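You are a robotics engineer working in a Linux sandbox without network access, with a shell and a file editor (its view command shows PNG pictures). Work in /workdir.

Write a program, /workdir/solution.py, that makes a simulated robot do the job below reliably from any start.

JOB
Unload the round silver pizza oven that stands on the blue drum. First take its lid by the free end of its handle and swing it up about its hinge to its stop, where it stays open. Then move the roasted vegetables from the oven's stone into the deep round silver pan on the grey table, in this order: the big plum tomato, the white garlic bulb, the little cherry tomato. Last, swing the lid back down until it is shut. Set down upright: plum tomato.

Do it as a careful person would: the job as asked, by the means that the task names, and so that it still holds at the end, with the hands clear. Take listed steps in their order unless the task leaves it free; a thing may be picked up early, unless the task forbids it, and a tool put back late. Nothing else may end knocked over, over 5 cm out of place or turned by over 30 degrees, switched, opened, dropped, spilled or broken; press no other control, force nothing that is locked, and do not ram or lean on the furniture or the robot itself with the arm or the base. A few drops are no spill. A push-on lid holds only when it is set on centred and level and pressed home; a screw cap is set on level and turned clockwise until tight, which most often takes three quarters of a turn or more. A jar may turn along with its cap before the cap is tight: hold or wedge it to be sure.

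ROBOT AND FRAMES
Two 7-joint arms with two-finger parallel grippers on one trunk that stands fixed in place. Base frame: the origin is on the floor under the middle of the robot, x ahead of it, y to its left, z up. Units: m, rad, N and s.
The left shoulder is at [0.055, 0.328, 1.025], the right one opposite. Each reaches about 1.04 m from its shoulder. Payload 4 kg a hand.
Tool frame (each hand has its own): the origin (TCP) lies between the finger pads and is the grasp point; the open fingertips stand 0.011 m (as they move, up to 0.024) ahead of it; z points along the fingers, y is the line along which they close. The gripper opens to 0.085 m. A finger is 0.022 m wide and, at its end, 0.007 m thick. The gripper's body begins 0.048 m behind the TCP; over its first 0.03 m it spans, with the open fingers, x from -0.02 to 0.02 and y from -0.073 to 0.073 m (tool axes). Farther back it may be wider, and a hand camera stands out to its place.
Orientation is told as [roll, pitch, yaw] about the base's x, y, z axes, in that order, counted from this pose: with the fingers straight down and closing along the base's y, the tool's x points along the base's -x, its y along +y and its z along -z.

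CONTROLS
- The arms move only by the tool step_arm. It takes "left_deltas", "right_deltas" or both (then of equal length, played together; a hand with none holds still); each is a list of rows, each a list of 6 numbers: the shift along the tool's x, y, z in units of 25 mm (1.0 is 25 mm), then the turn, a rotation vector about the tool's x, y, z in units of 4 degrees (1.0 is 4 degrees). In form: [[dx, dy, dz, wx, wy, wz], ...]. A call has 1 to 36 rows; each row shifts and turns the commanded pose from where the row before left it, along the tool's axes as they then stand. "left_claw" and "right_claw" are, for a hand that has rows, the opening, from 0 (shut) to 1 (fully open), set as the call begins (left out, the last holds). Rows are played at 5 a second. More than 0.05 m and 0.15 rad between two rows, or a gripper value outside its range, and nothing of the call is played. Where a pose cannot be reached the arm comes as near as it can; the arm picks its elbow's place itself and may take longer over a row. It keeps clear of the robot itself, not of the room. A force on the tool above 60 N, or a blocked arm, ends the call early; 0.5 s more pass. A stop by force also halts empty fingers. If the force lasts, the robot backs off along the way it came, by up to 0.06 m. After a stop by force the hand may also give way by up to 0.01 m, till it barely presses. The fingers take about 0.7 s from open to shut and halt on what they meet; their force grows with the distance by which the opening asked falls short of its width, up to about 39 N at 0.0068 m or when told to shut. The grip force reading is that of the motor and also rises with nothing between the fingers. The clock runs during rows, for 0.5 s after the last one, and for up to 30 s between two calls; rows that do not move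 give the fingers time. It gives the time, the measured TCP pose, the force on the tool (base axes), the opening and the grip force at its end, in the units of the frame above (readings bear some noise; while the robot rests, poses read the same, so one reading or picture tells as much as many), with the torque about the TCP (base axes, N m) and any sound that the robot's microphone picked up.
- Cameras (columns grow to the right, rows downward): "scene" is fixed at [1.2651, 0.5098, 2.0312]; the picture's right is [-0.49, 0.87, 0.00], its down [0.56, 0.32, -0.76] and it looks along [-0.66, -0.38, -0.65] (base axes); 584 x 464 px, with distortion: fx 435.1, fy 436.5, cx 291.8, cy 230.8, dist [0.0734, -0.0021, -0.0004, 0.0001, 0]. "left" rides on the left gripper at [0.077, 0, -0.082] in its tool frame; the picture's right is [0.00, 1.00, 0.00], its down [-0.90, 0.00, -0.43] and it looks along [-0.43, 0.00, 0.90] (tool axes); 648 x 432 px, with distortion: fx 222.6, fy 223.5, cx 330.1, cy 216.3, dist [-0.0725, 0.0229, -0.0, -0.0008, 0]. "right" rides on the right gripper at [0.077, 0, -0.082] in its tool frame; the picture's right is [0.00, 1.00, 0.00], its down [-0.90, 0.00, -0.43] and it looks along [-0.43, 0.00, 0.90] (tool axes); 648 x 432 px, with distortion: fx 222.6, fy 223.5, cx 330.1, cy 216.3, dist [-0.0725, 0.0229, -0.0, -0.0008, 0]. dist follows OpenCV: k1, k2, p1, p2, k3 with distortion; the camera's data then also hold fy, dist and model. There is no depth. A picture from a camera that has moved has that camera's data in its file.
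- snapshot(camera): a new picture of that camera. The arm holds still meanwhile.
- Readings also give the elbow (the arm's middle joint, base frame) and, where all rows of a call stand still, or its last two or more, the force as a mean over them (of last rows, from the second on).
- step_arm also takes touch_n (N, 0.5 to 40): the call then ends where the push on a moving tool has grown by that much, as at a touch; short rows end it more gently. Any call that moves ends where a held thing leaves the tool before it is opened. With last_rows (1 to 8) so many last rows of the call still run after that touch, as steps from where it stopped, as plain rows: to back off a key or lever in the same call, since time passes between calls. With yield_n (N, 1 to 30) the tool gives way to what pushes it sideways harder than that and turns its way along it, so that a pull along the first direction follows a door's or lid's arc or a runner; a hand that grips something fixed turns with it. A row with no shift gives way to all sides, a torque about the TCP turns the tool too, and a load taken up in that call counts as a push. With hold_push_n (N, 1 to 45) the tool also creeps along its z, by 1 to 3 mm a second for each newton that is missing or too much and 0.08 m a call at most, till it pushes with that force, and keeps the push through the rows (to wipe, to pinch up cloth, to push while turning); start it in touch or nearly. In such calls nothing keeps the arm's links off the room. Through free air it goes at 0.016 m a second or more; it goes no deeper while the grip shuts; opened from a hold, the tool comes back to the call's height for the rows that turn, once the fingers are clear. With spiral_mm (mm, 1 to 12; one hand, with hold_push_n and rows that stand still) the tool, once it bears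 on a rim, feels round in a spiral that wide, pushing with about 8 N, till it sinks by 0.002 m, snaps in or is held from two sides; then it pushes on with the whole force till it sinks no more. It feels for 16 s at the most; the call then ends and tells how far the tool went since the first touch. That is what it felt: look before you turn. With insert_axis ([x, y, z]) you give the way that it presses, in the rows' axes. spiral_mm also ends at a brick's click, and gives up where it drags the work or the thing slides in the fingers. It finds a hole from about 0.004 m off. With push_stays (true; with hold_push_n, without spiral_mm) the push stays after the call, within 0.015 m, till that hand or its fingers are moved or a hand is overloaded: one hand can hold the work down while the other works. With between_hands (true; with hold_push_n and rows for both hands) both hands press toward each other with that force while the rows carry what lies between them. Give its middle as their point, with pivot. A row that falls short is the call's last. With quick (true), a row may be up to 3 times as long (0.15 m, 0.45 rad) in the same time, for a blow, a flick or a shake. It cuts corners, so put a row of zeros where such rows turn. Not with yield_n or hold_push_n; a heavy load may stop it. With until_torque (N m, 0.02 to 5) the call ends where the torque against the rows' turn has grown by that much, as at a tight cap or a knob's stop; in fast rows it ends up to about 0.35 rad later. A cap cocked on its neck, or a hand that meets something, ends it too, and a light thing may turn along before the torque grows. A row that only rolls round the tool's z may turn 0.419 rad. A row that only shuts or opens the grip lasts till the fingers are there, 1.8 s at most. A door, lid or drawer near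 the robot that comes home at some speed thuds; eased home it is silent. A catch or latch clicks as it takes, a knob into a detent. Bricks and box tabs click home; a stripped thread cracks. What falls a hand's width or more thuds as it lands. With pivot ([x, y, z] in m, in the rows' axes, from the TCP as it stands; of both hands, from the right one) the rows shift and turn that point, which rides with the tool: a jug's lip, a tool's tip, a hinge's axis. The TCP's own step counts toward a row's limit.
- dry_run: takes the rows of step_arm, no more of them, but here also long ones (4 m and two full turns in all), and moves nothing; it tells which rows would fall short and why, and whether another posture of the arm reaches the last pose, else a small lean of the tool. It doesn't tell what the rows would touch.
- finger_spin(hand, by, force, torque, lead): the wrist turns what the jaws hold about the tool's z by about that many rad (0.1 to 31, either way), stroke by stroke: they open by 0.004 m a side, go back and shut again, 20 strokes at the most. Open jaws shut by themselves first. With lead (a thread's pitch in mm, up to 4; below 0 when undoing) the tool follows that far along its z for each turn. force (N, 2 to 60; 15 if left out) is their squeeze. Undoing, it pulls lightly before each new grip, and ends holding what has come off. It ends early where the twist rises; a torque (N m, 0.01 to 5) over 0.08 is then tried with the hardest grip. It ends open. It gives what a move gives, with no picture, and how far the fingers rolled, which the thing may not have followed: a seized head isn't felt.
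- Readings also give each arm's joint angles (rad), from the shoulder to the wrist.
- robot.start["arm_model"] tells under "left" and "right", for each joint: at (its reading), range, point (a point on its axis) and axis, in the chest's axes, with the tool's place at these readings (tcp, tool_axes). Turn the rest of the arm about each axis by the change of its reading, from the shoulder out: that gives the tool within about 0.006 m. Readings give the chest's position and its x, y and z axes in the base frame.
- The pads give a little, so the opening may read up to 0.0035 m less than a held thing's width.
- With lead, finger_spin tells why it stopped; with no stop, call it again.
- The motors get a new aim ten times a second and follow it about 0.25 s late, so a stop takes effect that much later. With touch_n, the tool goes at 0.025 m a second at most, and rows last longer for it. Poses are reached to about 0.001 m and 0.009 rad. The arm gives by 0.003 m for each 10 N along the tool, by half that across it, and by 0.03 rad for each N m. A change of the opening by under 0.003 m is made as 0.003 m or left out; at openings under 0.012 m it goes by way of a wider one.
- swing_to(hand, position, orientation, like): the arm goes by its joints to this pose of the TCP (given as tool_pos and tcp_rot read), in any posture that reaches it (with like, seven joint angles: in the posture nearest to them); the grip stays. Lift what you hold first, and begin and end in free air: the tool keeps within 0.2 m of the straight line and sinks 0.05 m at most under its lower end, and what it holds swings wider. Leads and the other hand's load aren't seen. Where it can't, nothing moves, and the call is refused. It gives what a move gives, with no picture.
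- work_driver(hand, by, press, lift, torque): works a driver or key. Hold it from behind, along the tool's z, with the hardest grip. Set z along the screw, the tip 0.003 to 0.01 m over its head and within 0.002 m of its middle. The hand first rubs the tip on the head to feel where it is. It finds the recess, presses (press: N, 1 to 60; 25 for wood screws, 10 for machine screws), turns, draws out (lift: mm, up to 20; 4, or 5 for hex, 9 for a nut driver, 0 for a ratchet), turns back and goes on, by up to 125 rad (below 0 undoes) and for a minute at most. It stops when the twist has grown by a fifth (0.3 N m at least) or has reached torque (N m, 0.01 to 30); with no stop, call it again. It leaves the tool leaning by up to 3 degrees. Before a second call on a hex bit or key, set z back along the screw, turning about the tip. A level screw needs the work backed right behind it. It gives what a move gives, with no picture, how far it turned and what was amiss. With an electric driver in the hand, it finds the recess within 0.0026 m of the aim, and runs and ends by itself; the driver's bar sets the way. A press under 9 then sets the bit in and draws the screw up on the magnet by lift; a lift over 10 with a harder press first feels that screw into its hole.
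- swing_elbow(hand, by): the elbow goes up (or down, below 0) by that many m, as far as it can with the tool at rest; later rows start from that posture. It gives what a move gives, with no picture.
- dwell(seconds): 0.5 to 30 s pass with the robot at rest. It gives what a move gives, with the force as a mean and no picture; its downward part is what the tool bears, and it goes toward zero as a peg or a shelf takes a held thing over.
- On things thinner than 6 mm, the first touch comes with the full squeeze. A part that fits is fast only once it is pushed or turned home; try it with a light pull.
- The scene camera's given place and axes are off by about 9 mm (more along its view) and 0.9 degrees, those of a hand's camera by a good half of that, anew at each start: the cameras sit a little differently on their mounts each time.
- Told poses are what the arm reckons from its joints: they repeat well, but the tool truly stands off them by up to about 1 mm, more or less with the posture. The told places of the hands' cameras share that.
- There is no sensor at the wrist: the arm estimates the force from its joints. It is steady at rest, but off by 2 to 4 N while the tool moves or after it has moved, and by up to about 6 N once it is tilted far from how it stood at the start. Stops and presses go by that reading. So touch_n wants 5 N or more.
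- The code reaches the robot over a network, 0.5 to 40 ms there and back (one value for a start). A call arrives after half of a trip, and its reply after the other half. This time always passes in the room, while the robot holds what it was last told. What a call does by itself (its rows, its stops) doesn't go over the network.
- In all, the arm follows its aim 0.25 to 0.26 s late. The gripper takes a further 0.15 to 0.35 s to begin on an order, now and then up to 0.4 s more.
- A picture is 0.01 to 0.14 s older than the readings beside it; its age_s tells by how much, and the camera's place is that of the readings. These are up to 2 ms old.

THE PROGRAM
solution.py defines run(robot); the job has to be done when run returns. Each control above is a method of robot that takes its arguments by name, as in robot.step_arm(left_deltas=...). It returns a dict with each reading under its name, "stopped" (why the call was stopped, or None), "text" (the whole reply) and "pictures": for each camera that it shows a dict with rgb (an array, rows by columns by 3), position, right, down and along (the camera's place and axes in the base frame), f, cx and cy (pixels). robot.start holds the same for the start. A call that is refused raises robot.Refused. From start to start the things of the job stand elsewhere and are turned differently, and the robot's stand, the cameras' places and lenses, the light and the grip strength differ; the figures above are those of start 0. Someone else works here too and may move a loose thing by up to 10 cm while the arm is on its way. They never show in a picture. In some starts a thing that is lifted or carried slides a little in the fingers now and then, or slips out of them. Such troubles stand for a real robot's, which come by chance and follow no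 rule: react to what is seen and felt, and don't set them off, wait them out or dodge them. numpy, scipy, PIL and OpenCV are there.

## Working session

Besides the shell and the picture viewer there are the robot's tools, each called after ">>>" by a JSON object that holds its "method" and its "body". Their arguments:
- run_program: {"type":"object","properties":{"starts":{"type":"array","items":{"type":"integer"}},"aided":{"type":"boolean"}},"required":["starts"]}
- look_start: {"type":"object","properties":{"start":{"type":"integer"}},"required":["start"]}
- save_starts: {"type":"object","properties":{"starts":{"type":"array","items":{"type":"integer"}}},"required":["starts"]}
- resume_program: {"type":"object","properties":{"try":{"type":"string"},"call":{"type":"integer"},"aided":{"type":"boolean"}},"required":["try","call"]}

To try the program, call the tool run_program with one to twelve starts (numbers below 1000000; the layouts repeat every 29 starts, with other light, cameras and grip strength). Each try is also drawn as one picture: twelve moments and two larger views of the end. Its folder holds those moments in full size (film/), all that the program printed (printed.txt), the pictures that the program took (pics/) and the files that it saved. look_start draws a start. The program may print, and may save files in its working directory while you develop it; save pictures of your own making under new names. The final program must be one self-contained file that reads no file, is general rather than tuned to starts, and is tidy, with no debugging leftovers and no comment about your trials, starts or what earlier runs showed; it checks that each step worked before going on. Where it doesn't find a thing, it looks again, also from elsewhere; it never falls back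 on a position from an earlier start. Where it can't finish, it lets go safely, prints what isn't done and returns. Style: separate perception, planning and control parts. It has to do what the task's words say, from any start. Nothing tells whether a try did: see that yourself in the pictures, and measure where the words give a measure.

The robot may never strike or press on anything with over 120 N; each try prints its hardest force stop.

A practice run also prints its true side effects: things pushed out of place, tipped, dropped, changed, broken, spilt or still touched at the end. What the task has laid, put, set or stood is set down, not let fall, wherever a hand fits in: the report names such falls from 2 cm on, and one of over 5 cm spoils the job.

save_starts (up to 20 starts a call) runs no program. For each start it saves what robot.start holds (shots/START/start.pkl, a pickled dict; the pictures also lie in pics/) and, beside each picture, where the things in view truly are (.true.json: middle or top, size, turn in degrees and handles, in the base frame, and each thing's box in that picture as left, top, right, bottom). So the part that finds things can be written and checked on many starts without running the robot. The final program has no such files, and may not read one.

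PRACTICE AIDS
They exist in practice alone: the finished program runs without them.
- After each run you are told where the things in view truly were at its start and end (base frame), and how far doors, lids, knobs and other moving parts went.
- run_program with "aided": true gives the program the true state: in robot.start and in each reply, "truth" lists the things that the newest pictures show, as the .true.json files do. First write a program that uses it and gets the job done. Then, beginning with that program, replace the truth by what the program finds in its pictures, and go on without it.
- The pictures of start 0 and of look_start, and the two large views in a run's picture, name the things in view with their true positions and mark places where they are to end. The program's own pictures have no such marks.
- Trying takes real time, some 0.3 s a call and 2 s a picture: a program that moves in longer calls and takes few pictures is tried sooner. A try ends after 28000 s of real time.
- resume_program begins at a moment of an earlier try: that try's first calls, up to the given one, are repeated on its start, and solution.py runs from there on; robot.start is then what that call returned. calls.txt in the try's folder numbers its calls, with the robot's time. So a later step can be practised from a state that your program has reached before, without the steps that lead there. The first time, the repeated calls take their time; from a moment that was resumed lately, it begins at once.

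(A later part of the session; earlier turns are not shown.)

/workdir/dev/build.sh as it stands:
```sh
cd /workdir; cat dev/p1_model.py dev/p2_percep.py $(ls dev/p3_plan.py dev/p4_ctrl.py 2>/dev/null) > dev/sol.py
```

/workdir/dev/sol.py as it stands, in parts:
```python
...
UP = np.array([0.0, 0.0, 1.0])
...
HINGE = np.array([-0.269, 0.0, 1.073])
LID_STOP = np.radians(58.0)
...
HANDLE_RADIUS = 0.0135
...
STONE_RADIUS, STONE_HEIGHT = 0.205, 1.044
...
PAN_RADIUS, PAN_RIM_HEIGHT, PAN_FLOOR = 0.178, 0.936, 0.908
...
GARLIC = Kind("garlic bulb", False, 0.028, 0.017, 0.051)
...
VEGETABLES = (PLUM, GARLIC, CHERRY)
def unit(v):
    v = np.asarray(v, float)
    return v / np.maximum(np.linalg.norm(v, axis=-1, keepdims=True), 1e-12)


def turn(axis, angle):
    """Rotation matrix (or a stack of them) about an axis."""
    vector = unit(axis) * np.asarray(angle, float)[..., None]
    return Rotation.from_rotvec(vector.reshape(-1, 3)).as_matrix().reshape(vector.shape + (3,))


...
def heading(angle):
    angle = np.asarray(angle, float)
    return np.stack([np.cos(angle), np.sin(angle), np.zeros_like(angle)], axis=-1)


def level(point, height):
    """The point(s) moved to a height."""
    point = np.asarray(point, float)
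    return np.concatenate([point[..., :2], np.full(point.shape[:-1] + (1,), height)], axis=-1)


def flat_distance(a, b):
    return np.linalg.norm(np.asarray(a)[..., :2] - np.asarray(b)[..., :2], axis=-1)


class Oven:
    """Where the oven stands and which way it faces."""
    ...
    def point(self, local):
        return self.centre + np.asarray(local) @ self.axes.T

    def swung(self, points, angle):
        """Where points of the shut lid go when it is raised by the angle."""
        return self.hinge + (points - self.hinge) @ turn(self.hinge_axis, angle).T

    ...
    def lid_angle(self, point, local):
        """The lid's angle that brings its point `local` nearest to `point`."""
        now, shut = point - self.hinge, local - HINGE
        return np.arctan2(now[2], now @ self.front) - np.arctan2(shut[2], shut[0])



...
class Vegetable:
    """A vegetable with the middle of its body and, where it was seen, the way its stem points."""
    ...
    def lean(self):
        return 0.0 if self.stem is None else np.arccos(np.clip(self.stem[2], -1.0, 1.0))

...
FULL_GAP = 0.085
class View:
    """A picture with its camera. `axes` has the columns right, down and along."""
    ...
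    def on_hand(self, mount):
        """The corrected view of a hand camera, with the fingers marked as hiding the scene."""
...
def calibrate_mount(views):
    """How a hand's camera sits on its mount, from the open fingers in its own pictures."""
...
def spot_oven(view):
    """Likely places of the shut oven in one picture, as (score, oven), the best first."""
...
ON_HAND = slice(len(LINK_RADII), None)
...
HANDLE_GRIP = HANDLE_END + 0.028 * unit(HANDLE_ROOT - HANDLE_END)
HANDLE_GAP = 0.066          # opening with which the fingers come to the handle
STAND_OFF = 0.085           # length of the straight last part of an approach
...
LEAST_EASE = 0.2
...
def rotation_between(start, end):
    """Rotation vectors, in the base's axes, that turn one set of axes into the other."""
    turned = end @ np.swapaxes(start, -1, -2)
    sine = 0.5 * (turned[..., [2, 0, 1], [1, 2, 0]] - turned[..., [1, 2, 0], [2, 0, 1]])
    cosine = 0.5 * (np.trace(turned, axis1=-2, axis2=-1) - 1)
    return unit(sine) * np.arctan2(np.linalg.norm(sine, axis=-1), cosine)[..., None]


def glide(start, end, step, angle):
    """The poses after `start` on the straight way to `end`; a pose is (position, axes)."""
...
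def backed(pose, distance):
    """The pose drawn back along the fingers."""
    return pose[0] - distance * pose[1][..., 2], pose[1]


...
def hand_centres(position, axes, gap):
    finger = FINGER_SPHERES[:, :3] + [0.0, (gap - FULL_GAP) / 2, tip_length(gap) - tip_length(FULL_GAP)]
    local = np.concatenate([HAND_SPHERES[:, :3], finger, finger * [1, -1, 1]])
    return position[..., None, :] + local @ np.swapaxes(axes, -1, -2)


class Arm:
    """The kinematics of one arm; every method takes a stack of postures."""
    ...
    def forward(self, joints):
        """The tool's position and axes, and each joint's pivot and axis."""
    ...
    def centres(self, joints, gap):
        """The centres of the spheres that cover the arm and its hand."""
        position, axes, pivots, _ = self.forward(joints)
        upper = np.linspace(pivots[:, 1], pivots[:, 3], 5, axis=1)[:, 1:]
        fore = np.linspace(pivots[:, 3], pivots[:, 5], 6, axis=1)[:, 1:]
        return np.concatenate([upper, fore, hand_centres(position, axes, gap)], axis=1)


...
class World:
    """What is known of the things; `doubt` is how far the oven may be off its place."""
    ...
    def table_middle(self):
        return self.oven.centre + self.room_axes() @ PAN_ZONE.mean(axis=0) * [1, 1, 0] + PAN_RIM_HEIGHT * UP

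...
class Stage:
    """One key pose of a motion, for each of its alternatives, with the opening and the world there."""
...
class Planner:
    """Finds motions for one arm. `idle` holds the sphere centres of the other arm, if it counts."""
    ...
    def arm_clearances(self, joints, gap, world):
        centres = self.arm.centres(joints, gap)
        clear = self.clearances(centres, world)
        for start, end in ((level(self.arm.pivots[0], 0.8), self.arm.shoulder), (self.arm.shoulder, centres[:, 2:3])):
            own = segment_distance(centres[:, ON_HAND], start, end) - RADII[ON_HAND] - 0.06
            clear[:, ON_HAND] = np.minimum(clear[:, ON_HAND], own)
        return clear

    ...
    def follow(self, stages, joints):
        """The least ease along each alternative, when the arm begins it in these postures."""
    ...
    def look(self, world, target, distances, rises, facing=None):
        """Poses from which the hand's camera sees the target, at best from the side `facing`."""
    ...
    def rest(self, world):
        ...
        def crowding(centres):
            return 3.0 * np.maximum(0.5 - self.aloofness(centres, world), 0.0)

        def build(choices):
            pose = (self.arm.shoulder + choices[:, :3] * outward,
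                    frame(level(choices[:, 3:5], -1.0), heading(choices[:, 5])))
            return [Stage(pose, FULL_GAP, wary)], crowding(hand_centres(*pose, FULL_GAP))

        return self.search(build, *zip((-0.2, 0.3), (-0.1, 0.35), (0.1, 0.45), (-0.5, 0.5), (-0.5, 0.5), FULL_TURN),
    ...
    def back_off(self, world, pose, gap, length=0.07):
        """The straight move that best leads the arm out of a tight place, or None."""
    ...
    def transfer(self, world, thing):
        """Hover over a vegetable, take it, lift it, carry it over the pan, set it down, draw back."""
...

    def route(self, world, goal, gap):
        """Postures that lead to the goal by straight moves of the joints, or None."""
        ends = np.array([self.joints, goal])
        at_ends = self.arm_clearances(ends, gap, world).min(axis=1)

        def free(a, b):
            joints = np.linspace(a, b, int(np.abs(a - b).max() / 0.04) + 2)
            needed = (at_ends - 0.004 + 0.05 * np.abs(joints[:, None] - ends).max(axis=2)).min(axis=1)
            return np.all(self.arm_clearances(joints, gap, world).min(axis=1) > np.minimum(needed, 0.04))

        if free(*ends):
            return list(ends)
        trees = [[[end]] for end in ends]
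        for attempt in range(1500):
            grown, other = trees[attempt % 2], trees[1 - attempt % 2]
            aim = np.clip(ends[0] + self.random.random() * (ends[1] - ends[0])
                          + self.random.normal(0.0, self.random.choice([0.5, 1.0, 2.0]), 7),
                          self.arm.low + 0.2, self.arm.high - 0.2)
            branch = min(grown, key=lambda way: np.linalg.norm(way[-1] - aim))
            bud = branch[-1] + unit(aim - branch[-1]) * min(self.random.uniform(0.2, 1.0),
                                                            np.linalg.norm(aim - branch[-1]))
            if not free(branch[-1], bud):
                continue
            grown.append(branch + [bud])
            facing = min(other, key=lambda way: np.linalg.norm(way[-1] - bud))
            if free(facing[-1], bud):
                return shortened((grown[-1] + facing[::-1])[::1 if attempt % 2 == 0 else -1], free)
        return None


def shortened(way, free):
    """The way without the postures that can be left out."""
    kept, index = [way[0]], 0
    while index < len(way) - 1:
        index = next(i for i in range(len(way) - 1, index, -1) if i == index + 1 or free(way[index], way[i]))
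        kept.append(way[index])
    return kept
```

```bash
cd /workdir; python3 - <<'E'
s=open('dev/p3_plan.py').read()
s=s.replace('''            return [Stage(pose, FULL_GAP, wary)], crowding(hand_centres(*pose, FULL_GAP))
''','''            return ([Stage(pose, FULL_GAP, replace(wary, lid_angle=angle)) for angle in np.linspace(0, LID_STOP, 4)],
                    crowding(hand_centres(*pose, FULL_GAP)))
''')
a=s.index("    def route(self"); b=s.index("        if free(*ends):")
s=s[:a]+'''    def route(self, world, goal, gap, berth):
        """Postures that lead to the goal by straight moves of the joints, or None.

        The arm keeps `berth` off everything, or less near an end that is tighter than that.
        """
        ends = np.array([self.joints, goal])
        at_ends = self.arm_clearances(ends, gap, world)
        at_ends = np.minimum(at_ends, np.maximum(at_ends.min(axis=1, keepdims=True), 0.016)) - 0.004

        def free(a, b):
            joints = np.linspace(a, b, int(np.abs(a - b).max() / 0.04) + 2)
            needed = (at_ends + berth * np.abs(joints[:, None] - ends).max(axis=2, keepdims=True)).min(axis=1)
            return np.all(self.arm_clearances(joints, gap, world) > np.minimum(needed, berth))

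'''+s[b:]
s=s.replace("for attempt in range(1500):","for attempt in range(1000):")
s=s.replace('''def shortened(way, free):''','''    def hop(self, goal, longest=0.9):
        """The next posture towards the goal, so near that the tool's way there is nearly straight."""
        way = goal - self.joints
        for count in range(int(np.abs(way).max() / longest) + 1, 30):
            tool = self.arm.forward(np.linspace(self.joints, self.joints + way / count, 9))[0]
            if (tool[:, 2].min() > min(tool[0, 2], tool[-1, 2]) - 0.025
                    and np.linalg.norm(tool - np.linspace(tool[0], tool[-1], 9), axis=1).max() < 0.1):
                break
        return self.joints + way / count


def shortened(way, free):''').replace("        return None\n\n\n    def hop","        return None\n\n    def hop")
open('dev/p3_plan.py','w').write(s)
E
cat > dev/p4_ctrl.py <<'E'


# ======================================================================================
# Control
# ======================================================================================

SIDES = ("left", "right")
TOOL_DOWN = np.diag([-1.0, 1.0, -1.0])
ROW_SHIFT, ROW_TURN, MOST_ROWS = 0.025, np.radians(4.0), 36
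LID_TOLERANCE = np.radians(1.5)


class Trouble(Exception):
    """A step did not work out."""


def other_side(side):
    return SIDES[side == SIDES[0]]


class Rig:
    """The robot's controls and readings, in terms of poses."""

    def __init__(self, robot):
        self.robot = robot
        self.reading = dict(robot.start)
        self.arms = {side: Arm(robot.start, side) for side in SIDES}
        self.aims = {side: self.pose(side) for side in SIDES}
        self.mounts = {side: np.zeros(6) for side in SIDES}

    def pose(self, side):
        return (np.array(self.reading[f"{side}_tool_pos"]),
                Rotation.from_euler("xyz", self.reading[f"{side}_tcp_rot"]).as_matrix() @ TOOL_DOWN)

    def joints(self, side):
        return np.array(self.reading[f"{side}_joint angles"])

    def gap(self, side):
        return self.reading[f"{side}_finger_gap"]

    def force(self, side):
        return np.array(self.reading[f"{side}_contact_force"])

    def call(self, control, **arguments):
        """Run a control; returns why it was stopped, if it was."""
        try:
            self.reading.update(getattr(self.robot, control)(**arguments))
        except self.robot.Refused as refusal:
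            raise Trouble(f"the robot refused {control}: {refusal}") from refusal
        return self.reading["stopped"]

    def raw_view(self, camera):
        self.call("snapshot", camera=camera)
        return View(self.reading["pictures"][camera], self.gap(camera) if camera in SIDES else None)

    def view(self, camera):
        view = self.raw_view(camera)
        return view.on_hand(self.mounts[camera]) if camera in SIDES else view

    def play(self, side, poses, step=0.03, angle=0.09, loaded=False, **options):
        """Move the tool straight through the poses; returns why it was stopped, if it was.

        A `loaded` tool stands off its commanded pose, so the rows then start from that one.
        """
        here, rows = self.aims[side] if loaded else self.pose(side), []
        for goal in poses:
            for pose in glide(here, goal, step, angle):
                rows.append([*((pose[0] - here[0]) @ here[1] / ROW_SHIFT).tolist(),
                             *(rotation_between(here[1], pose[1]) @ here[1] / ROW_TURN).tolist()])
                here = pose
        self.aims[side] = here
        for first in range(0, len(rows), MOST_ROWS):
            stopped = self.call("step_arm", **{f"{side}_deltas": rows[first:first + MOST_ROWS]}, **options)
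            if stopped:
                self.aims[side] = self.pose(side)
                return stopped
        return None

    def move(self, side, poses, **options):
        """Move through free air and make sure of having arrived."""
        stopped = self.play(side, poses, **options)
        miss = np.linalg.norm(self.pose(side)[0] - poses[-1][0])
        if stopped or miss > 0.012:
            raise Trouble(f"the {side} hand stayed {miss:.3f} m short of its goal ({stopped or 'out of reach'})")

    def set_gap(self, side, gap):
        """Open or shut the fingers and give them time; returns the opening they came to."""
        self.call("step_arm", **{f"{side}_deltas": [[0.0] * 6] * 3,
                                 f"{side}_claw": float(np.clip(gap / FULL_GAP, 0.0, 1.0))})
        for _ in range(4):
            before = self.gap(side)
            if abs(before - gap) < 0.002:
                break
            self.call("dwell", seconds=0.5)
            if abs(self.gap(side) - before) < 0.0005:
                break
        return self.gap(side)

    def swing(self, side, joints):
        position, axes, _, _ = self.arms[side].forward(joints[None])
        stopped = self.call("swing_to", hand=side, position=position[0].tolist(), like=joints.tolist(),
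                            orientation=Rotation.from_matrix(axes[0] @ TOOL_DOWN).as_euler("xyz").tolist())
        if stopped:
            raise Trouble(f"the {side} arm was stopped on its way ({stopped})")


class Job:
    """The steps of the job, each with its checks and its further attempts."""

    def __init__(self, robot):
        self.rig = Rig(robot)
        self.random = np.random.default_rng(0)
        self.world = None
        self.resting = set()
        self.oven_views = []
        self.unsettled = set()

    # ---- getting the arms about ----

    def planner(self, side, alone=False):
        rig, other = self.rig, other_side(side)
        idle = None if alone else rig.arms[other].centres(rig.joints(other)[None], rig.gap(other))[0]
        return Planner(rig.arms[side], rig.joints(side), idle, self.random)

    def make_room(self, side):
        """Draw the hand out of a tight place by short straight moves."""
        for _ in range(3):
            planner, gap = self.planner(side), self.rig.gap(side)
            if planner.arm_clearances(planner.joints[None], gap, self.world)[0, ON_HAND].min() > 0.012:
                return
            pose = planner.back_off(self.world, self.rig.pose(side), gap)
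            if pose is None:
                return
            self.rig.play(side, [pose], step=0.015)

    def travel(self, plan):
        """Bring the arm to where the plan begins; returns whether it can go on from there."""
        side = plan.side
        self.resting.discard(side)
        self.make_room(side)
        for _ in range(3):
            planner = self.planner(side)
            way = (planner.route(self.world, plan.joints, FULL_GAP, 0.04)
                   or planner.route(self.world, plan.joints, FULL_GAP, 0.02))
            if way is None:
                return False
            if all(self.swing_towards(side, joints) for joints in way[1:]):
                break
        planner = self.planner(side)
        return (np.linalg.norm(self.rig.pose(side)[0] - plan.poses[0][0]) < 0.012
                and planner.follow(plan.stages, planner.joints[None])[0] > 0.7 * LEAST_EASE)

    def swing_towards(self, side, goal):
        """Go to a posture in hops; returns whether the arm kept to them."""
        while True:
            hop = self.planner(side).hop(goal)
            self.rig.swing(side, hop)
            if np.abs(self.rig.joints(side) - hop).max() > 0.12:
                return False
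            if np.allclose(hop, goal):
                return True

    def rest(self, side):
        if side in self.resting:
            return
        for _ in range(3):
            if any(self.travel(plan) for plan in self.planner(side).rest(self.world)[:2]):
                self.resting.add(side)
                return
        raise Trouble(f"the {side} arm finds no way to a resting place")

    def begin(self, design, purpose, sole=True):
        """Choose the better arm for a motion and bring it to the motion's start; returns the plan.

        design(planner) gives the plans. For a `sole` motion the other arm goes to rest first.
        """
        for _ in range(4):
            plans = []
            for side in SIDES:
                in_the_way = other_side(side) not in self.resting
                plans += [replace(plan, cost=plan.cost + 0.5 * in_the_way)
                          for plan in design(self.planner(side, alone=sole and in_the_way))]
            plans.sort(key=lambda plan: plan.cost)
            if plans and sole and other_side(plans[0].side) not in self.resting:
                side = plans[0].side
                self.rest(other_side(side))
                plans = design(self.planner(side))
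            for plan in plans[:2]:
                if self.travel(plan):
                    self.rig.set_gap(plan.side, plan.stages[0].gap)
                    return plan
        raise Trouble(f"no arm finds a way {purpose}")

    def look_at(self, target, distances, rises, facing=None):
        """A hand camera's view of the target; `facing` is the side to see it from at best."""
        plan = self.begin(lambda planner: planner.look(self.world, target, distances, rises, facing),
                          "to have a look", sole=False)
        return self.rig.view(plan.side)

    # ---- finding things ----

    def calibrate_cameras(self):
        for side in SIDES:
            mount, fit = calibrate_mount([View(self.rig.reading["pictures"][side])])
            self.rig.mounts[side] = mount

    def locate_oven(self):
        guesses = spot_oven(View(self.rig.reading["pictures"]["scene"]))
        for _, guess in guesses[:3]:
            self.world = World(guess, doubt=0.045)
            self.oven_views = []
            for angle in (0.0, 0.8, -0.8):
                facing = turn(UP, angle) @ guess.front
                self.oven_views.append(self.look_at(guess.point([0.27, -0.08, 1.1]), (0.35, 0.5), (0.5, 1.2), facing))
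                oven = find_shut_oven(self.oven_views, guess)
                if oven is not None:
                    self.world = World(oven)
                    return
        raise Trouble("the oven is not to be seen")

    def locate_pan(self):
        for attempt in range(4):
            facing = heading(2.0 * attempt) if attempt else None
            view = self.look_at(self.world.table_middle(), (0.35, 0.55), (0.7, 1.5), facing)
            self.world.pan = find_pan(view, self.world.table_middle(), 0.3)
            if self.world.pan is not None:
                return
        raise Trouble("the pan is not to be seen")

    def survey(self, view):
        """Bring the places of the pan and the vegetables up to date with a view."""
        world = self.world
        if world.pan is not None:
            pan = find_pan(view, world.pan, 0.13)
            world.pan = world.pan if pan is None else pan
        seen = find_vegetables(view, world)
        world.vegetables.update(seen)
        return seen

    def locate(self, kind):
        """Look for a vegetable where it was last, then on the stone, in the pan and round about."""
        world = self.world
        stone = world.oven.point([0.0, 0.0, STONE_HEIGHT])
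        last = [world.vegetables.pop(kind).centre] if kind in world.vegetables else []
        for attempt, target in enumerate(last + [stone, world.pan, stone, world.pan]):
            facing = heading(2.0 * attempt) if attempt > 2 else None
            if kind in self.survey(self.look_at(target, (0.28, 0.42), (0.7, 1.5), facing)):
                return
        raise Trouble(f"the {kind.name} is not to be seen")

    # ---- the lid ----

    def swing_lid(self, end):
        """Bring the lid to one end of its way."""
        for _ in range(4):
            try:
                side = self.work_handle(end)
            except Trouble as trouble:
                print(f"Trying the lid again: {trouble}")
                self.let_go()
                self.world.lid_angle = self.lid_angle_seen()
                continue
            angle = find_lid_angle([self.rig.view(side)], self.world.oven)
            self.world.lid_angle = self.lid_angle_seen() if angle is None else angle
            if abs(self.world.lid_angle - end) < LID_TOLERANCE:
                self.world.lid_angle = end
                return
        raise Trouble("the lid does not go to its end")

    def lid_angle_seen(self):
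        views = [self.rig.view(camera) for camera in SIDES]
        angle = find_lid_angle(views, self.world.oven)
        if angle is None:
            raise Trouble("the lid is not to be seen")
        return angle

    def work_handle(self, end):
        """Take the handle, swing the lid, let go and draw back; returns the hand that did it."""
        rig, planned = self.rig, self.world.oven
        plan = self.begin(lambda planner: planner.swing_lid(self.world, end), "to swing the lid")
        side = plan.side
        oven = refine_oven(self.oven_views, rig.view(side), planned, self.world.lid_angle)
        if oven is None:
            raise Trouble("the handle is not where it was expected")
        self.world.oven = oven
        poses = [(oven.point((position - planned.centre) @ planned.axes), oven.axes @ planned.axes.T @ axes)
                 for position, axes in plan.poses]
        rig.move(side, poses[:1])
        rig.move(side, poses[1:2], step=0.005, touch_n=15)
        if abs(rig.set_gap(side, 0.0) - 2 * HANDLE_RADIUS) > 0.005:
            raise Trouble("the fingers missed the handle")
        self.follow_arc(side, poses[1:-1], end)
        rig.set_gap(side, HANDLE_GAP)
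        rig.move(side, [backed(rig.pose(side), STAND_OFF)], step=0.02)
        return side

    def follow_arc(self, side, poses, end):
        """Lead the held handle along its arc, giving way sideways, and ease it up to the end."""
        rig, oven = self.rig, self.world.oven
        sense = 1.0 if end > 0 else -1.0
        give = np.zeros(3)

        def advance(pose, step):
            nonlocal give
            stopped = rig.play(side, [(pose[0] + give, pose[1])], step=step, angle=0.06, loaded=True)
            if rig.gap(side) < 2 * HANDLE_RADIUS - 0.006:
                raise Trouble("the handle slipped out of the fingers")
            position, force = rig.pose(side)[0], rig.force(side)
            self.world.lid_angle = float(np.clip(oven.lid_angle(position, HANDLE_GRIP), 0.0, LID_STOP))
            onward = sense * unit(np.cross(oven.hinge_axis, position - oven.hinge))
            sideways = force - onward * (force @ onward)
            give = give + 0.00012 * unit(sideways) * max(np.linalg.norm(sideways) - 5.0, 0.0)
            return stopped, -force @ onward

        def short_of_end(distance):
            angle = -sense * distance / np.linalg.norm((HANDLE_GRIP - HINGE)[::2])
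            return oven.swung(poses[-1][0], angle), turn(oven.hinge_axis, angle) @ poses[-1][1]

        push = 0.0
        for pose in poses[1:-1] + [short_of_end(0.015)]:
            stopped, push = advance(pose, 0.017)
            if stopped and advance(pose, 0.006)[0]:
                raise Trouble("the lid does not move on")
        running = max(push, 0.0)
        for distance in np.arange(0.012, -0.0301, -0.003):
            before = rig.pose(side)[0]
            stopped, push = advance(short_of_end(distance), 0.002)
            halted = np.linalg.norm(rig.pose(side)[0] - before) < 0.0015 and push > running + 8.0
            if stopped or push > 48.0 or (halted and abs(self.world.lid_angle - end) < LID_TOLERANCE / 2):
                break
        rig.play(side, [rig.pose(side)], step=0.004, loaded=True)

    # ---- the vegetables ----

    def in_pan(self, thing):
        return (flat_distance(thing.centre, self.world.pan) < PAN_RADIUS - thing.kind.radius
                and thing.centre[2] < PAN_RIM_HEIGHT + thing.kind.radius)

    def settled(self, kind):
        thing = self.world.vegetables.get(kind)
        return (thing is not None and kind not in self.unsettled and self.in_pan(thing)
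                and not (kind.upright and thing.lean() > np.radians(20.0)))

    def deliver(self, kind):
        """Bring one vegetable into the pan, from wherever it lies or comes to lie."""
        if kind not in self.world.vegetables:
            self.locate(kind)
        for _ in range(8):
            if self.settled(kind):
                return
            try:
                self.set_down(self.pick_up(kind), kind)
            except Trouble as trouble:
                print(f"Trying the {kind.name} again: {trouble}")
                self.let_go()
                self.locate(kind)
        if not self.settled(kind):
            raise Trouble(f"the {kind.name} does not get into the pan")

    def pick_up(self, kind):
        """Take the vegetable and lift it; returns the plan that this began."""
        rig, world = self.rig, self.world
        for _ in range(4):
            planned = world.vegetables[kind]
            plan = self.begin(lambda planner: planner.transfer(world, planned), f"to the {kind.name}")
            if kind not in self.survey(rig.view(plan.side)):
                raise Trouble("it is not where it was")
            shift = world.vegetables[kind].centre - planned.centre
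            if np.linalg.norm(shift) < 0.012:
                break
        else:
            raise Trouble("it does not stay in one place")
        side = plan.side
        hover, grip, lifted = ((position + shift, axes) for position, axes in plan.poses[:3])
        rig.move(side, [hover, backed(grip, 0.045)], step=0.02)
        rig.move(side, [grip], step=0.005, touch_n=8)
        self.unsettled.add(kind)
        rig.set_gap(side, 0.0)
        self.check_hold(side, kind)
        rig.move(side, [lifted], step=0.015)
        self.check_hold(side, kind)
        return plan

    def check_hold(self, side, kind):
        if self.rig.gap(side) < 1.4 * kind.radius:
            raise Trouble("it is not between the fingers")

    def set_down(self, plan, kind):
        rig, world, side = self.rig, self.world, plan.side
        rig.view(side)
        rig.move(side, plan.poses[3:4], step=0.03, angle=0.08)
        for _ in range(3):
            self.check_hold(side, kind)
            view = rig.view(side)
            self.survey(view)
            held = find_held(view, kind, rig.pose(side))
            plans = self.planner(side).set_down(world, held, rig.pose(side))
            if not plans:
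                raise Trouble("there is no way down into the pan")
            _, over, down, _ = plans[0].poses
            break
        rig.move(side, [over, (down[0] + 0.02 * UP, down[1])], step=0.025)
        self.check_hold(side, kind)
        rig.view(side)
        rig.play(side, [(down[0] - 0.003 * UP, down[1])], step=0.002, touch_n=5)
        self.check_hold(side, kind)
        rig.set_gap(side, kind.opening)
        self.unsettled.discard(kind)
        rig.move(side, [backed(rig.pose(side), STAND_OFF)], step=0.015)
        world.vegetables.pop(kind)
        if kind not in self.survey(rig.view(side)):
            self.locate(kind)

    def let_go(self):
        for side in SIDES:
            if self.rig.gap(side) < 0.058:
                self.rig.set_gap(side, FULL_GAP)
                self.rig.play(side, [backed(self.rig.pose(side), 0.06)], step=0.015)

    def run(self):
        self.calibrate_cameras()
        self.locate_oven()
        self.swing_lid(LID_STOP)
        self.locate_pan()
        for kind in VEGETABLES:
            self.deliver(kind)
        self.swing_lid(0.0)
        for side in SIDES:
            self.rest(side)


def run(robot):
    Job(robot).run()
E
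cat > dev/aid.py <<'E'

# ---------------- development only: truth in place of perception, and logging ----------------
import pickle as _pk, time as _tm
np.set_printoptions(precision=3, suppress=True, linewidth=200)
_T = {}; _LOG = []; _N = [0]
_call = Rig.call
def _logged(self, control, **a):
    r = _call(self, control, **a); R = self.reading; _N[0] += 1
    _T.update({t['name']: t for t in R.get('truth') or []})
    if control == 'snapshot':
        cam = a['camera']
        d = {k: v for k, v in R.items() if k not in ('pictures', 'arm_model')}
        d['picture'] = {k: v for k, v in R['pictures'][cam].items() if k != 'rgb'}; d['camera'] = cam; d['mount'] = self.mounts.get(cam)
        import sys; f = sys._getframe(); names = []
        while f: names.append(f.f_code.co_name); f = f.f_back
        d['stack'] = names; d['n'] = _N[0]; _LOG.append(d); _pk.dump(_LOG, open('views.pkl', 'wb'))
        print(_N[0], 'snap', cam, names[3:6])
    else:
        h = a.get('hand') or next((k.split('_')[0] for k in a if k.endswith('_deltas')), None)
        if control == 'swing_to': print(_N[0], 'swing', h, 'dev', round(float(np.abs(self.joints(h) - a['like']).max()), 3), 't', R['time'], r or '')
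        elif h: print(_N[0], control, h, len(a[h + '_deltas']), a.get(h + '_claw', ''), 'p', self.pose(h)[0], 'lag', (self.aims[h][0] - self.pose(h)[0]) * 1000, 'F', self.force(h), 'gap', self.gap(h), R[h + '_grasp_force'], 't', R['time'], r or '', R.get('sound', R.get('sounds', '')))
    return r
Rig.call = _logged
_begin = Job.begin
def _b(self, design, purpose, sole=True):
    t = _tm.process_time(); p = _begin(self, design, purpose, sole); print('PLAN', purpose, p.side, round(p.cost, 2), round(p.ease, 2), 'z', p.poses[0][1][:, 2], f'{_tm.process_time() - t:.1f}s'); return p
Job.begin = _b
_init = Job.__init__
def _i(self, robot):
    _init(self, robot); _T.update({t['name']: t for t in robot.start.get('truth') or []})
Job.__init__ = _i
def _true_oven():
    l = _T['pizza oven lid']; yaw = np.arctan2(l['axis'][1], l['axis'][0]) + np.pi / 2
    yaw = np.radians(127) + np.round((yaw - np.radians(127)) / (np.pi / 4)) * np.pi / 4
    c = np.array(l['pivot']) + 0.269 * heading(yaw); return Oven(c[0], c[1], yaw)
def _veg(kind):
    t = _T[kind.name]; c = np.array(t['centre'])
    if kind is GARLIC: c[2] -= 0.0255 - kind.waist
    return Vegetable(kind, c)
E
cat > dev/aid_truth.py <<'E'
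def find_shut_oven(views, guess): return _true_oven()
def refine_oven(views, view, oven, angle): return _true_oven()
def find_lid_angle(views, oven): return np.radians(_T['pizza oven lid']['now'])
def find_pan(view, guess, reach): return level(_T['deep pizza pan']['centre'], PAN_RIM_HEIGHT)
def find_vegetables(view, world):
    now = [t['name'] for t in _LOG[-1]['truth']]
    print('   seen', [(k.name, _T[k.name]['centre']) for k in VEGETABLES if k.name in now], _T.get('deep pizza pan', {}).get('centre'))
    return {k: _veg(k) for k in VEGETABLES if k.name in now}
def find_held(view, kind, pose): return _veg(kind)
E
sh dev/build.sh; cat dev/sol.py dev/aid.py dev/aid_truth.py > solution.py; python3 -c "import solution"
```

```text
(no output)
```

>>> {"method": "run_program", "body": {"starts": [0], "aided": true}}

```text
start 0: the program crashed; ended at 325 s after 185 calls; force stops 0; side effects: cherry tomato broken; picture: runs/007_start0/film.png
truly, at the start (base frame, m): pizza oven lid middle [0.665, -0.239, 1.183], turned to -0.0 degrees (shut 0.0, open 58.0); deep pizza pan middle [0.672, 0.21, 0.92], turned -145.0 degrees; oven thermometer needle middle [0.453, -0.126, 0.928], turned to 13.0 degrees (shut 0.0, open 250.0); slicer carriage middle [0.684, 0.514, 1.09], slid to 0.0 (shut 0.0, open 0.13); oven gas knob middle [0.582, -0.611, 0.949], turned to -0.0 degrees (shut 0.0, open 180.0); slicer gauge plate middle [0.63, 0.633, 1.069], slid to 0.0 (shut 0.0, open 0.008); slicer food pusher middle [0.714, 0.583, 1.102], slid to -0.0 (shut 0.0, open 0.15); crumpled paper towel middle [0.665, -0.518, 0.872], its own corners [[0.614, -0.485, 0.869], [0.607, -0.536, 0.869], [0.715, -0.552, 0.869], [0.723, -0.501, 0.868]], 99% lying open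; slicer thickness knob middle [0.615, 0.693, 1.011], turned to 0.0 degrees (shut 0.0, open 180.0)
truly, at the end (base frame, m): pizza oven lid middle [0.798, -0.417, 1.366], turned to 57.8 degrees (shut 0.0, open 58.0); plum tomato middle [0.644, 0.18, 0.933]; deep pizza pan middle [0.672, 0.21, 0.92], turned -145.0 degrees; garlic bulb middle [0.594, 0.265, 0.935], turned 68.0 degrees; cherry tomato middle [0.615, -0.303, 1.049], turned -180.0 degrees; oven igniter key middle [0.463, -0.138, 1.026], slid to -0.0 (shut 0.0, open 0.003); oven gas knob middle [0.582, -0.611, 0.949], turned to -0.0 degrees (shut 0.0, open 180.0)
truly, parts that move: pizza oven lid turns from 0 (shut) to 58 (open) degrees: -0 at the start, -0 to 58 on the way, 57.8 at the end; oven thermometer needle turns from 0 (shut) to 250 (open) degrees: 13 at the start, 13 to 13 on the way, 13 at the end; slicer carriage slides from 0 (shut) to 130 (open) mm: 0 at the start, 0 to 0 on the way, 0 at the end; oven gas knob turns from 0 (shut) to 180 (open) degrees: -0 at the start, -0 to -0 on the way, -0 at the end; slicer gauge plate slides from 0 (shut) to 8 (open) mm: 0 at the start, 0 to 0 on the way, 0 at the end; slicer food pusher slides from 0 (shut) to 150 (open) mm: -0 at the start, -0 to -0 on the way, -0 at the end; slicer thickness knob turns from 0 (shut) to 180 (open) degrees: 0 at the start, 0 to 0 on the way, 0 at the end; oven igniter key slides from 0 (shut) to 3 (open) mm: -0 at the start, -0 to -0 on the way, -0 at the end
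 -0.297  1.114] lag [0.545 0.89  7.831] F [-1.7 -2.1  0.8] gap 0.0852 0.1 t 301.3  
171 swing right dev 0.019 t 303.5 
172 step_arm right 3 1.0 p [ 0.532 -0.292  1.215] lag [ 48.645  -4.41  -93.169] F [-2.9 -2.  -0.5] gap 0.0852 0.1 t 304.6  
PLAN to have a look right 0.02 1.0 z [ 0.467 -0.072 -0.881] 0.5s
173 snap right ['look_at', 'locate', 'deliver']
   seen [('plum tomato', [0.644, 0.18, 0.933]), ('garlic bulb', [0.594, 0.265, 0.935]), ('cherry tomato', [0.616, -0.302, 1.049])] [0.672, 0.21, 0.92]
174 swing right dev 0.064 t 310.0 
175 step_arm right 3 0.7058823529411764 p [ 0.574 -0.282  1.137] lag [  6.645 -14.31  -15.769] F [-4.2 -2.5  0.2] gap 0.0604 0.1 t 311.5  
PLAN to the cherry tomato right 1.23 1.0 z [ 0.455 -0.22  -0.863] 3.2s
176 snap right ['pick_up', 'deliver', 'run']
   seen [('cherry tomato', [0.616, -0.302, 1.049])] [0.672, 0.21, 0.92]
177 step_arm right 4  p [ 0.592 -0.29   1.102] lag [-0.064 -0.417  0.511] F [-2.5 -1.8 -0.5] gap 0.0604 0.1 t 312.8  
178 step_arm right 9  p [ 0.611 -0.3    1.066] lag [ 0.901 -0.312 -2.225] F [-7.4 -0.2  4.3] gap 0.0604 1.0 t 315.1  
179 step_arm right 3 0.0 p [ 0.612 -0.3    1.071] lag [-0.099 -0.212 -7.125] F [-4.4 -0.6  9.1] gap 0.0128 38.9 t 317.2  
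Trying the cherry tomato again: it is not between the fingers
181 step_arm right 3 1.0 p [ 0.613 -0.3    1.071] lag [-0.199 -0.012 -7.025] F [-3.3 -1.1 -0.3] gap 0.0852 0.1 t 320.7  
182 step_arm right 4  p [ 0.584 -0.287  1.115] lag [0.491 0.641 7.293] F [-1.9 -1.3 -0.7] gap 0.0852 0.1 t 322.0  
183 swing right dev 0.024 t 323.9 
184 step_arm right 3 1.0 p [ 0.517 -0.283  1.208] lag [ 67.391  -3.959 -85.607] F [-4.  -1.9 -0.8] gap 0.0852 0.0 t 325.0  
PLAN to have a look right 0.02 1.0 z [ 0.543 -0.117 -0.831] 0.5s
185 snap right ['look_at', 'locate', 'deliver']
   seen [('plum tomato', [0.644, 0.18, 0.933]), ('cherry tomato', [0.615, -0.303, 1.049])] [0.672, 0.21, 0.92]
Traceback (most recent call last):
  File "solution.py", line 1465, in run
    Job(robot).run()
    ~~~~~~~~~~~~~~^^
  File "solution.py", line 1458, in run
    self.deliver(kind)
    ~~~~~~~~~~~~^^^^^^
  File "solution.py", line 1390, in deliver
    raise Trouble(f"the {kind.name} does not get into the pan")
<run_path>.Trouble: the cherry tomato does not get into the pan
```

```bash
cd /workdir; cut -c1-210 runs/007_start0/printed.txt | head -135; wc -l solution.py dev/p*.py
```

```text
1 swing left dev 0.03 t 7.7 
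2 step_arm left 3 1.0 p [0.443 0.196 1.313] lag [ -69.4  139.1 -183.5] F [-1.7  1.5 -2.4] gap 0.0852 0.0 t 8.8  
PLAN to have a look left 0.57 1.0 z [ 0.29  -0.568 -0.77 ] 0.5s
3 snap left ['look_at', 'locate_oven', 'run']
4 swing left dev 0.059 t 15.1 
5 swing left dev 0.139 t 18.3 
6 swing left dev 0.141 t 19.4 
7 swing left dev 0.141 t 20.5 
8 step_arm right 5  p [ 0.358 -0.35   1.196] lag [-0.485 -0.104 -0.044] F [-3.2 -1.3 -0.4] gap 0.0852 0.1 t 23.5  
9 swing right dev 0.041 t 25.6 
10 swing right dev 0.062 t 28.3 
11 swing right dev 0.022 t 30.9 
12 swing right dev 0.039 t 33.7 
13 swing right dev 0.007 t 35.6 
14 swing right dev 0.005 t 38.3 
15 step_arm right 3 0.7764705882352941 p [0.499 0.099 1.066] lag [-141.585 -449.704  129.056] F [-4.3 -3.8  0.1] gap 0.066 0.1 t 39.8  
PLAN to swing the lid right 0.77 1.0 z [ 0.886  0.004 -0.464] 4.8s
16 snap right ['work_handle', 'swing_lid', 'run']
17 step_arm right 1  p [0.501 0.1   1.067] lag [-0.839 -0.302 -0.284] F [-4.3 -3.5 -0.1] gap 0.0664 0.1 t 40.5  
18 step_arm right 17  p [0.575 0.1   1.027] lag [-0.224 -0.081 -0.086] F [-4.6 -3.2  0.5] gap 0.0664 0.0 t 44.4  
19 step_arm right 3 0.0 p [0.576 0.1   1.027] lag [-0.324  0.019  0.114] F [-4.9 -3.   0.5] gap 0.0264 38.5 t 46.1  
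21 step_arm right 4  p [0.574 0.101 1.086] lag [ 0.223 -0.016  1.611] F [ -4.7  -4.2 -12.5] gap 0.0264 38.8 t 48.5  
22 step_arm right 4  p [0.576 0.097 1.148] lag [1.075 0.4   0.855] F [-5.8 -2.5 -9.6] gap 0.0264 38.1 t 49.8  
23 step_arm right 4  p [0.582 0.088 1.208] lag [1.622 0.751 0.823] F [-6.3 -6.7 -8.4] gap 0.0264 38.2 t 51.1  
24 step_arm right 4  p [0.591 0.074 1.267] lag [1.903 0.597 0.554] F [-9.4 -2.7 -7. ] gap 0.0264 38.7 t 52.4  
25 step_arm right 4  p [0.604 0.055 1.325] lag [ 1.779  1.081 -0.447] F [-7.  -4.3 -6.3] gap 0.0268 38.9 t 53.8  
26 step_arm right 4  p [0.621 0.033 1.379] lag [ 1.605  0.525 -0.082] F [-7.9 -6.2 -7.4] gap 0.0264 38.3 t 55.1  
27 step_arm right 4  p [0.641 0.006 1.43 ] lag [ 1.221  0.454 -0.535] F [-4.5 -6.  -5.8] gap 0.0264 38.8 t 56.5  
28 step_arm right 4  p [ 0.664 -0.024  1.477] lag [ 1.255 -0.836  0.128] F [-6.6 -5.4 -6.8] gap 0.0264 38.5 t 57.8  
29 step_arm right 4  p [ 0.691 -0.059  1.521] lag [ 0.052 -0.867 -1.18 ] F [-2.1 -3.1 -1.9] gap 0.0264 38.7 t 59.0  
30 step_arm right 3  p [ 0.714 -0.088  1.552] lag [-1.28   0.209 -2.528] F [-0.1 -4.7  0.2] gap 0.0264 38.8 t 60.1  
31 step_arm right 2  p [ 0.715 -0.09   1.554] lag [-0.851 -0.088 -2.095] F [-1.1 -6.1  0. ] gap 0.0264 39.4 t 61.0  
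32 step_arm right 2  p [ 0.716 -0.092  1.555] lag [-0.429 -0.211 -1.584] F [-1.3 -5.8 -0.4] gap 0.0264 38.3 t 62.0  
33 step_arm right 2  p [ 0.717 -0.093  1.556] lag [-0.404 -0.845 -1.386] F [-1.5 -4.5 -2.7] gap 0.0264 38.8 t 62.9  
34 step_arm right 2  p [ 0.719 -0.095  1.558] lag [-0.075 -1.102 -1.017] F [-3.3 -5.4 -5.2] gap 0.0264 38.7 t 63.8  
35 step_arm right 2  p [ 0.72  -0.096  1.559] lag [ 0.051 -2.012 -0.837] F [-3.9 -3.  -5.4] gap 0.0264 39.0 t 64.7  
36 step_arm right 2  p [ 0.72  -0.096  1.56 ] lag [ 1.239 -3.89   0.635] F [-7.3 -3.  -5.8] gap 0.0264 38.9 t 65.6  
37 step_arm right 2  p [ 0.72  -0.096  1.56 ] lag [ 2.365 -6.132  2.261] F [-10.7  -0.4 -10.5] gap 0.0264 38.6 t 66.5  
38 step_arm right 2  p [ 0.72  -0.096  1.56 ] lag [ 0.  -0.1  0. ] F [-6.7 -5.8 -7.5] gap 0.0264 38.2 t 67.6  
39 step_arm right 3 0.7764705882352941 p [ 0.72  -0.096  1.559] lag [ 0.  -0.1  0.1] F [-2.4 -3.8  1.6] gap 0.066 0.1 t 69.5  
40 step_arm right 5  p [ 0.642 -0.123  1.57 ] lag [-1.089 -1.19   0.186] F [-2.2 -2.7  0.9] gap 0.066 0.0 t 71.0  
41 snap right ['swing_lid', 'run', 'run']
42 swing right dev 0.018 t 73.5 
43 step_arm right 3 1.0 p [0.516 0.004 1.295] lag [ 124.111 -128.09   274.986] F [-4.1 -2.  -1.1] gap 0.0852 0.0 t 75.2  
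PLAN to have a look right 0.03 1.0 z [ 0.421  0.609 -0.672] 0.5s
44 snap right ['look_at', 'locate_pan', 'run']
45 swing right dev 0.039 t 78.3 
46 step_arm right 3 1.0 p [ 0.548 -0.221  1.256] lag [ 92.211  96.31  313.886] F [-2.5 -0.7 -0.3] gap 0.0852 0.1 t 79.4  
PLAN to have a look right 0.02 1.0 z [ 0.529 -0.035 -0.848] 0.5s
47 snap right ['look_at', 'locate', 'deliver']
   seen [('plum tomato', [0.743, -0.101, 1.068]), ('garlic bulb', [0.713, -0.242, 1.07]), ('cherry tomato', [0.608, -0.328, 1.058])] [0.672, 0.21, 0.92]
48 swing right dev 0.035 t 84.1 
49 step_arm right 3 0.9294117647058823 p [ 0.701 -0.129  1.139] lag [-60.289   4.41  430.886] F [-3.9 -2.5  0.5] gap 0.0792 0.0 t 85.4  
PLAN to the plum tomato right 0.32 1.0 z [ 0.485  0.314 -0.816] 2.9s
50 snap right ['pick_up', 'deliver', 'run']
   seen [('plum tomato', [0.743, -0.101, 1.068]), ('garlic bulb', [0.713, -0.242, 1.07])] [0.672, 0.21, 0.92]
51 step_arm right 4  p [ 0.72  -0.116  1.108] lag [ 0.36  -0.504 -1.028] F [-2.6 -2.8  0. ] gap 0.0792 0.0 t 86.7  
52 step_arm right 10  p [ 0.742 -0.102  1.069] lag [-0.13   0.238  1.139] F [-2.2 -1.3  1.5] gap 0.0792 0.1 t 89.2  
53 step_arm right 3 0.0 p [ 0.741 -0.103  1.07 ] lag [ 0.37   0.738 -0.161] F [-2.5 -1.8  2.8] gap 0.0356 37.7 t 91.1  
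55 step_arm right 5  p [ 0.742 -0.101  1.139] lag [ 0.17  -0.762  1.339] F [-2.9 -0.7 -1.3] gap 0.0348 35.5 t 93.6  
56 snap right ['set_down', 'deliver', 'run']
57 step_arm right 11  p [0.636 0.181 1.141] lag [ 0.177  0.862 -0.761] F [-2.5 -0.3 -0.5] gap 0.0348 34.6 t 96.5  
58 snap right ['set_down', 'deliver', 'run']
   seen [('plum tomato', [0.638, 0.183, 1.139])] [0.672, 0.21, 0.92]
59 step_arm right 9  p [0.642 0.179 0.954] lag [-0.141 -0.19  -0.2  ] F [-3.   0.1 -1.2] gap 0.0348 34.4 t 99.2  
60 snap right ['set_down', 'deliver', 'run']
61 step_arm right 12  p [0.641 0.179 0.936] lag [ 0.059 -0.89  -5.1  ] F [-3.6 -0.7  2.1] gap 0.0348 34.1 t 102.0 stopped in row 11 (right hand): the force on the tool changed by as much as was asked; the comma
62 step_arm right 3 0.9294117647058823 p [0.641 0.179 0.936] lag [0.1 0.  0.2] F [-3.8 -0.5  1.4] gap 0.0792 0.0 t 103.8  
63 step_arm right 6  p [0.604 0.146 1.005] lag [0.349 1.061 0.175] F [-2.8 -1.  -1.3] gap 0.0792 0.0 t 105.5  
64 snap right ['set_down', 'deliver', 'run']
   seen [('plum tomato', [0.644, 0.18, 0.933])] [0.672, 0.21, 0.92]
65 swing right dev 0.002 t 110.1 
66 swing right dev 0.024 t 112.4 
67 step_arm right 3 1.0 p [ 0.656 -0.247  1.137] lag [ -51.751  393.961 -131.125] F [-3.5 -1.4  0.7] gap 0.0852 0.0 t 114.5  
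PLAN to the garlic bulb right 1.07 0.72 z [ 0.613  0.051 -0.789] 3.1s
68 snap right ['pick_up', 'deliver', 'run']
   seen [('plum tomato', [0.644, 0.18, 0.933]), ('garlic bulb', [0.713, -0.242, 1.07]), ('cherry tomato', [0.608, -0.328, 1.058])] [0.672, 0.21, 0.92]
69 step_arm right 4  p [ 0.681 -0.244  1.106] lag [-0.13  -0.171 -0.98 ] F [-2.7 -1.   0.2] gap 0.0852 0.1 t 115.8  
70 step_arm right 10  p [ 0.709 -0.243  1.068] lag [-0.462  0.228  1.627] F [-2.7 -2.9  0.3] gap 0.0852 0.1 t 118.3  
71 step_arm right 3 0.0 p [ 0.708 -0.242  1.069] lag [ 0.138 -0.172  0.627] F [-3.2 -3.  -0.3] gap 0.0552 37.8 t 120.5  
73 step_arm right 5  p [ 0.709 -0.243  1.139] lag [-0.362  0.428  0.527] F [-2.5 -1.8 -0.6] gap 0.0552 38.2 t 123.0  
74 snap right ['set_down', 'deliver', 'run']
75 step_arm right 17  p [0.576 0.242 1.142] lag [ 1.864 -0.238 -2.473] F [-3.4 -1.4 -0.6] gap 0.054 34.9 t 127.0  
76 snap right ['set_down', 'deliver', 'run']
   seen [('plum tomato', [0.644, 0.18, 0.933]), ('garlic bulb', [0.579, 0.241, 1.142])] [0.672, 0.21, 0.92]
77 step_arm right 10  p [0.588 0.262 0.953] lag [1.563 0.958 0.5  ] F [-2.2 -2.8 -0.7] gap 0.054 35.1 t 130.0  
78 snap right ['set_down', 'deliver', 'run']
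79 step_arm right 12  p [0.59  0.263 0.937] lag [-0.237 -0.242 -6.   ] F [-2.8 -1.9  2.2] gap 0.054 35.6 t 132.9 stopped in row 12 (right hand): the force on the tool changed by as much as was asked; the comman
80 step_arm right 3 1.0 p [0.59  0.263 0.937] lag [0. 0. 0.] F [-2.5 -1.6  1.5] gap 0.0852 0.1 t 134.6  
81 step_arm right 6  p [0.542 0.241 1.003] lag [0.365 0.482 0.882] F [-1.8 -1.9  0.2] gap 0.0852 0.0 t 136.3  
82 snap right ['set_down', 'deliver', 'run']
   seen [('plum tomato', [0.644, 0.18, 0.933]), ('garlic bulb', [0.594, 0.265, 0.935])] [0.672, 0.21, 0.92]
83 swing right dev 0.007 t 142.7 
84 swing right dev 0.021 t 144.5 
85 step_arm right 3 0.7058823529411764 p [ 0.566 -0.305  1.146] lag [ -24.135  546.582 -142.218] F [-2.  -1.4 -0.6] gap 0.0604 0.0 t 147.0  
PLAN to the cherry tomato right 1.05 1.0 z [ 0.444 -0.246 -0.862] 3.4s
86 snap right ['pick_up', 'deliver', 'run']
   seen [('cherry tomato', [0.608, -0.328, 1.058])] [0.672, 0.21, 0.92]
87 step_arm right 3  p [ 0.585 -0.316  1.111] lag [-0.126  0.854  0.839] F [-2.5 -2.4  1.6] gap 0.0604 0.1 t 148.1  
88 step_arm right 9  p [ 0.605 -0.325  1.073] lag [-0.328 -0.895 -0.529] F [-3.  -0.8  0.9] gap 0.0604 0.0 t 150.4  
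89 step_arm right 3 0.0 p [ 0.605 -0.325  1.073] lag [-0.328 -1.195 -0.729] F [-3.5 -1.2  1.4] gap 0.014 38.4 t 152.1  
Trying the cherry tomato again: it is not between the fingers
92 step_arm right 3 1.0 p [ 0.605 -0.325  1.073] lag [-0.328 -1.095 -0.629] F [-3.4 -1.4  0.9] gap 0.0852 0.0 t 156.2  
93 step_arm right 5  p [ 0.578 -0.311  1.125] lag [0.345 0.102 0.319] F [ 0.1 -1.5 -1.2] gap 0.0852 0.1 t 157.7  
94 swing right dev 0.008 t 159.9 
95 step_arm right 3 1.0 p [ 0.496 -0.319  1.219] lag [ 82.545   8.202 -93.881] F [-2.4 -1.9  0.2] gap 0.0852 0.0 t 161.0  
PLAN to have a look right 0.02 1.0 z [ 0.6   -0.062 -0.798] 0.5s
96 snap right ['look_at', 'locate', 'deliver']
   seen [('plum tomato', [0.644, 0.18, 0.933]), ('garlic bulb', [0.594, 0.265, 0.935]), ('cherry tomato', [0.618, -0.313, 1.051])] [0.672, 0.21, 0.92]
97 swing right dev 0.044 t 167.2 
98 step_arm right 3 0.7058823529411764 p [ 0.574 -0.312  1.14 ] lag [  4.645   1.002 -14.781] F [-2.6 -2.3  0.6] gap 0.0604 0.0 t 168.9  
PLAN to the cherry tomato right 1.01 1.0 z [ 0.48  -0.012 -0.877] 3.5s
99 snap right ['pick_up', 'deliver', 'run']
   seen [('cherry tomato', [0.618, -0.313, 1.051])] [0.672, 0.21, 0.92]
100 step_arm right 3  p [ 0.593 -0.313  1.105] lag [-0.078  0.449 -0.129] F [-3.7 -1.2  1.6] gap 0.0604 0.0 t 170.2  
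101 step_arm right 10  p [ 0.614 -0.313  1.066] lag [-0.067  0.296 -0.297] F [-2.4 -2.4  0.2] gap 0.0604 0.4 t 172.7  
102 step_arm right 3 0.0 p [ 0.614 -0.316  1.071] lag [-0.067  2.896 -5.597] F [-4.7 -3.9  5.4] gap 0.0144 38.4 t 174.6  
Trying the cherry tomato again: it is not between the fingers
105 step_arm right 3 1.0 p [ 0.614 -0.315  1.071] lag [ 0.033  2.196 -5.597] F [-3.1 -0.9 -0.8] gap 0.0852 0.0 t 179.2  
106 step_arm right 5  p [ 0.585 -0.313  1.119] lag [ 0.154 -1.662  4.874] F [-3.1 -2.  -0.2] gap 0.0852 0.1 t 180.7  
107 swing right dev 0.044 t 183.6 
108 step_arm right 3 1.0 p [ 0.518 -0.326  1.213] lag [ 66.754  11.338 -89.626] F [-1.4 -1.4 -1.2] gap 0.0852 0.0 t 184.7  
PLAN to have a look right 0.02 1.0 z [ 0.543  0.086 -0.835] 0.6s
109 snap right ['look_at', 'locate', 'deliver']
   seen [('plum tomato', [0.644, 0.18, 0.933]), ('cherry tomato', [0.619, -0.301, 1.049])] [0.672, 0.21, 0.92]
110 swing right dev 0.042 t 190.4 
111 step_arm right 3 0.7058823529411764 p [ 0.565 -0.302  1.133] lag [ 19.454 -12.162  -9.726] F [-4.1 -1.3  0.5] gap 0.0604 0.1 t 192.0  
PLAN to the cherry tomato right 1.2 0.91 z [ 0.573  0.016 -0.82 ] 3.3s
112 snap right ['pick_up', 'deliver', 'run']
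   seen [('cherry tomato', [0.619, -0.301, 1.049])] [0.672, 0.21, 0.92]
113 step_arm right 3  p [ 0.588 -0.302  1.1  ] lag [-0.081  0.142  0.178] F [-4.2 -1.3  0.9] gap 0.0604 0.1 t 193.1  
114 step_arm right 9  p [ 0.614 -0.302  1.066] lag [ 0.082  0.758 -2.611] F [-6.2 -2.5  3.6] gap 0.0604 1.0 t 195.4  
115 step_arm right 3 0.0 p [ 0.615 -0.302  1.07 ] lag [-1.218  1.058 -7.011] F [-4.2 -1.2  9.6] gap 0.0132 39.5 t 197.3  
Trying the cherry tomato again: it is not between the fingers
117 step_arm right 3 1.0 p [ 0.615 -0.302  1.07 ] lag [-1.318  1.258 -6.911] F [-2.2 -1.5 -0.3] gap 0.0848 0.2 t 200.6  
  1513 solution.py
   168 dev/p1_model.py
   359 dev/p2_percep.py
   505 dev/p3_plan.py
   433 dev/p4_ctrl.py
    68 dev/plan0.py
  3046 total
```

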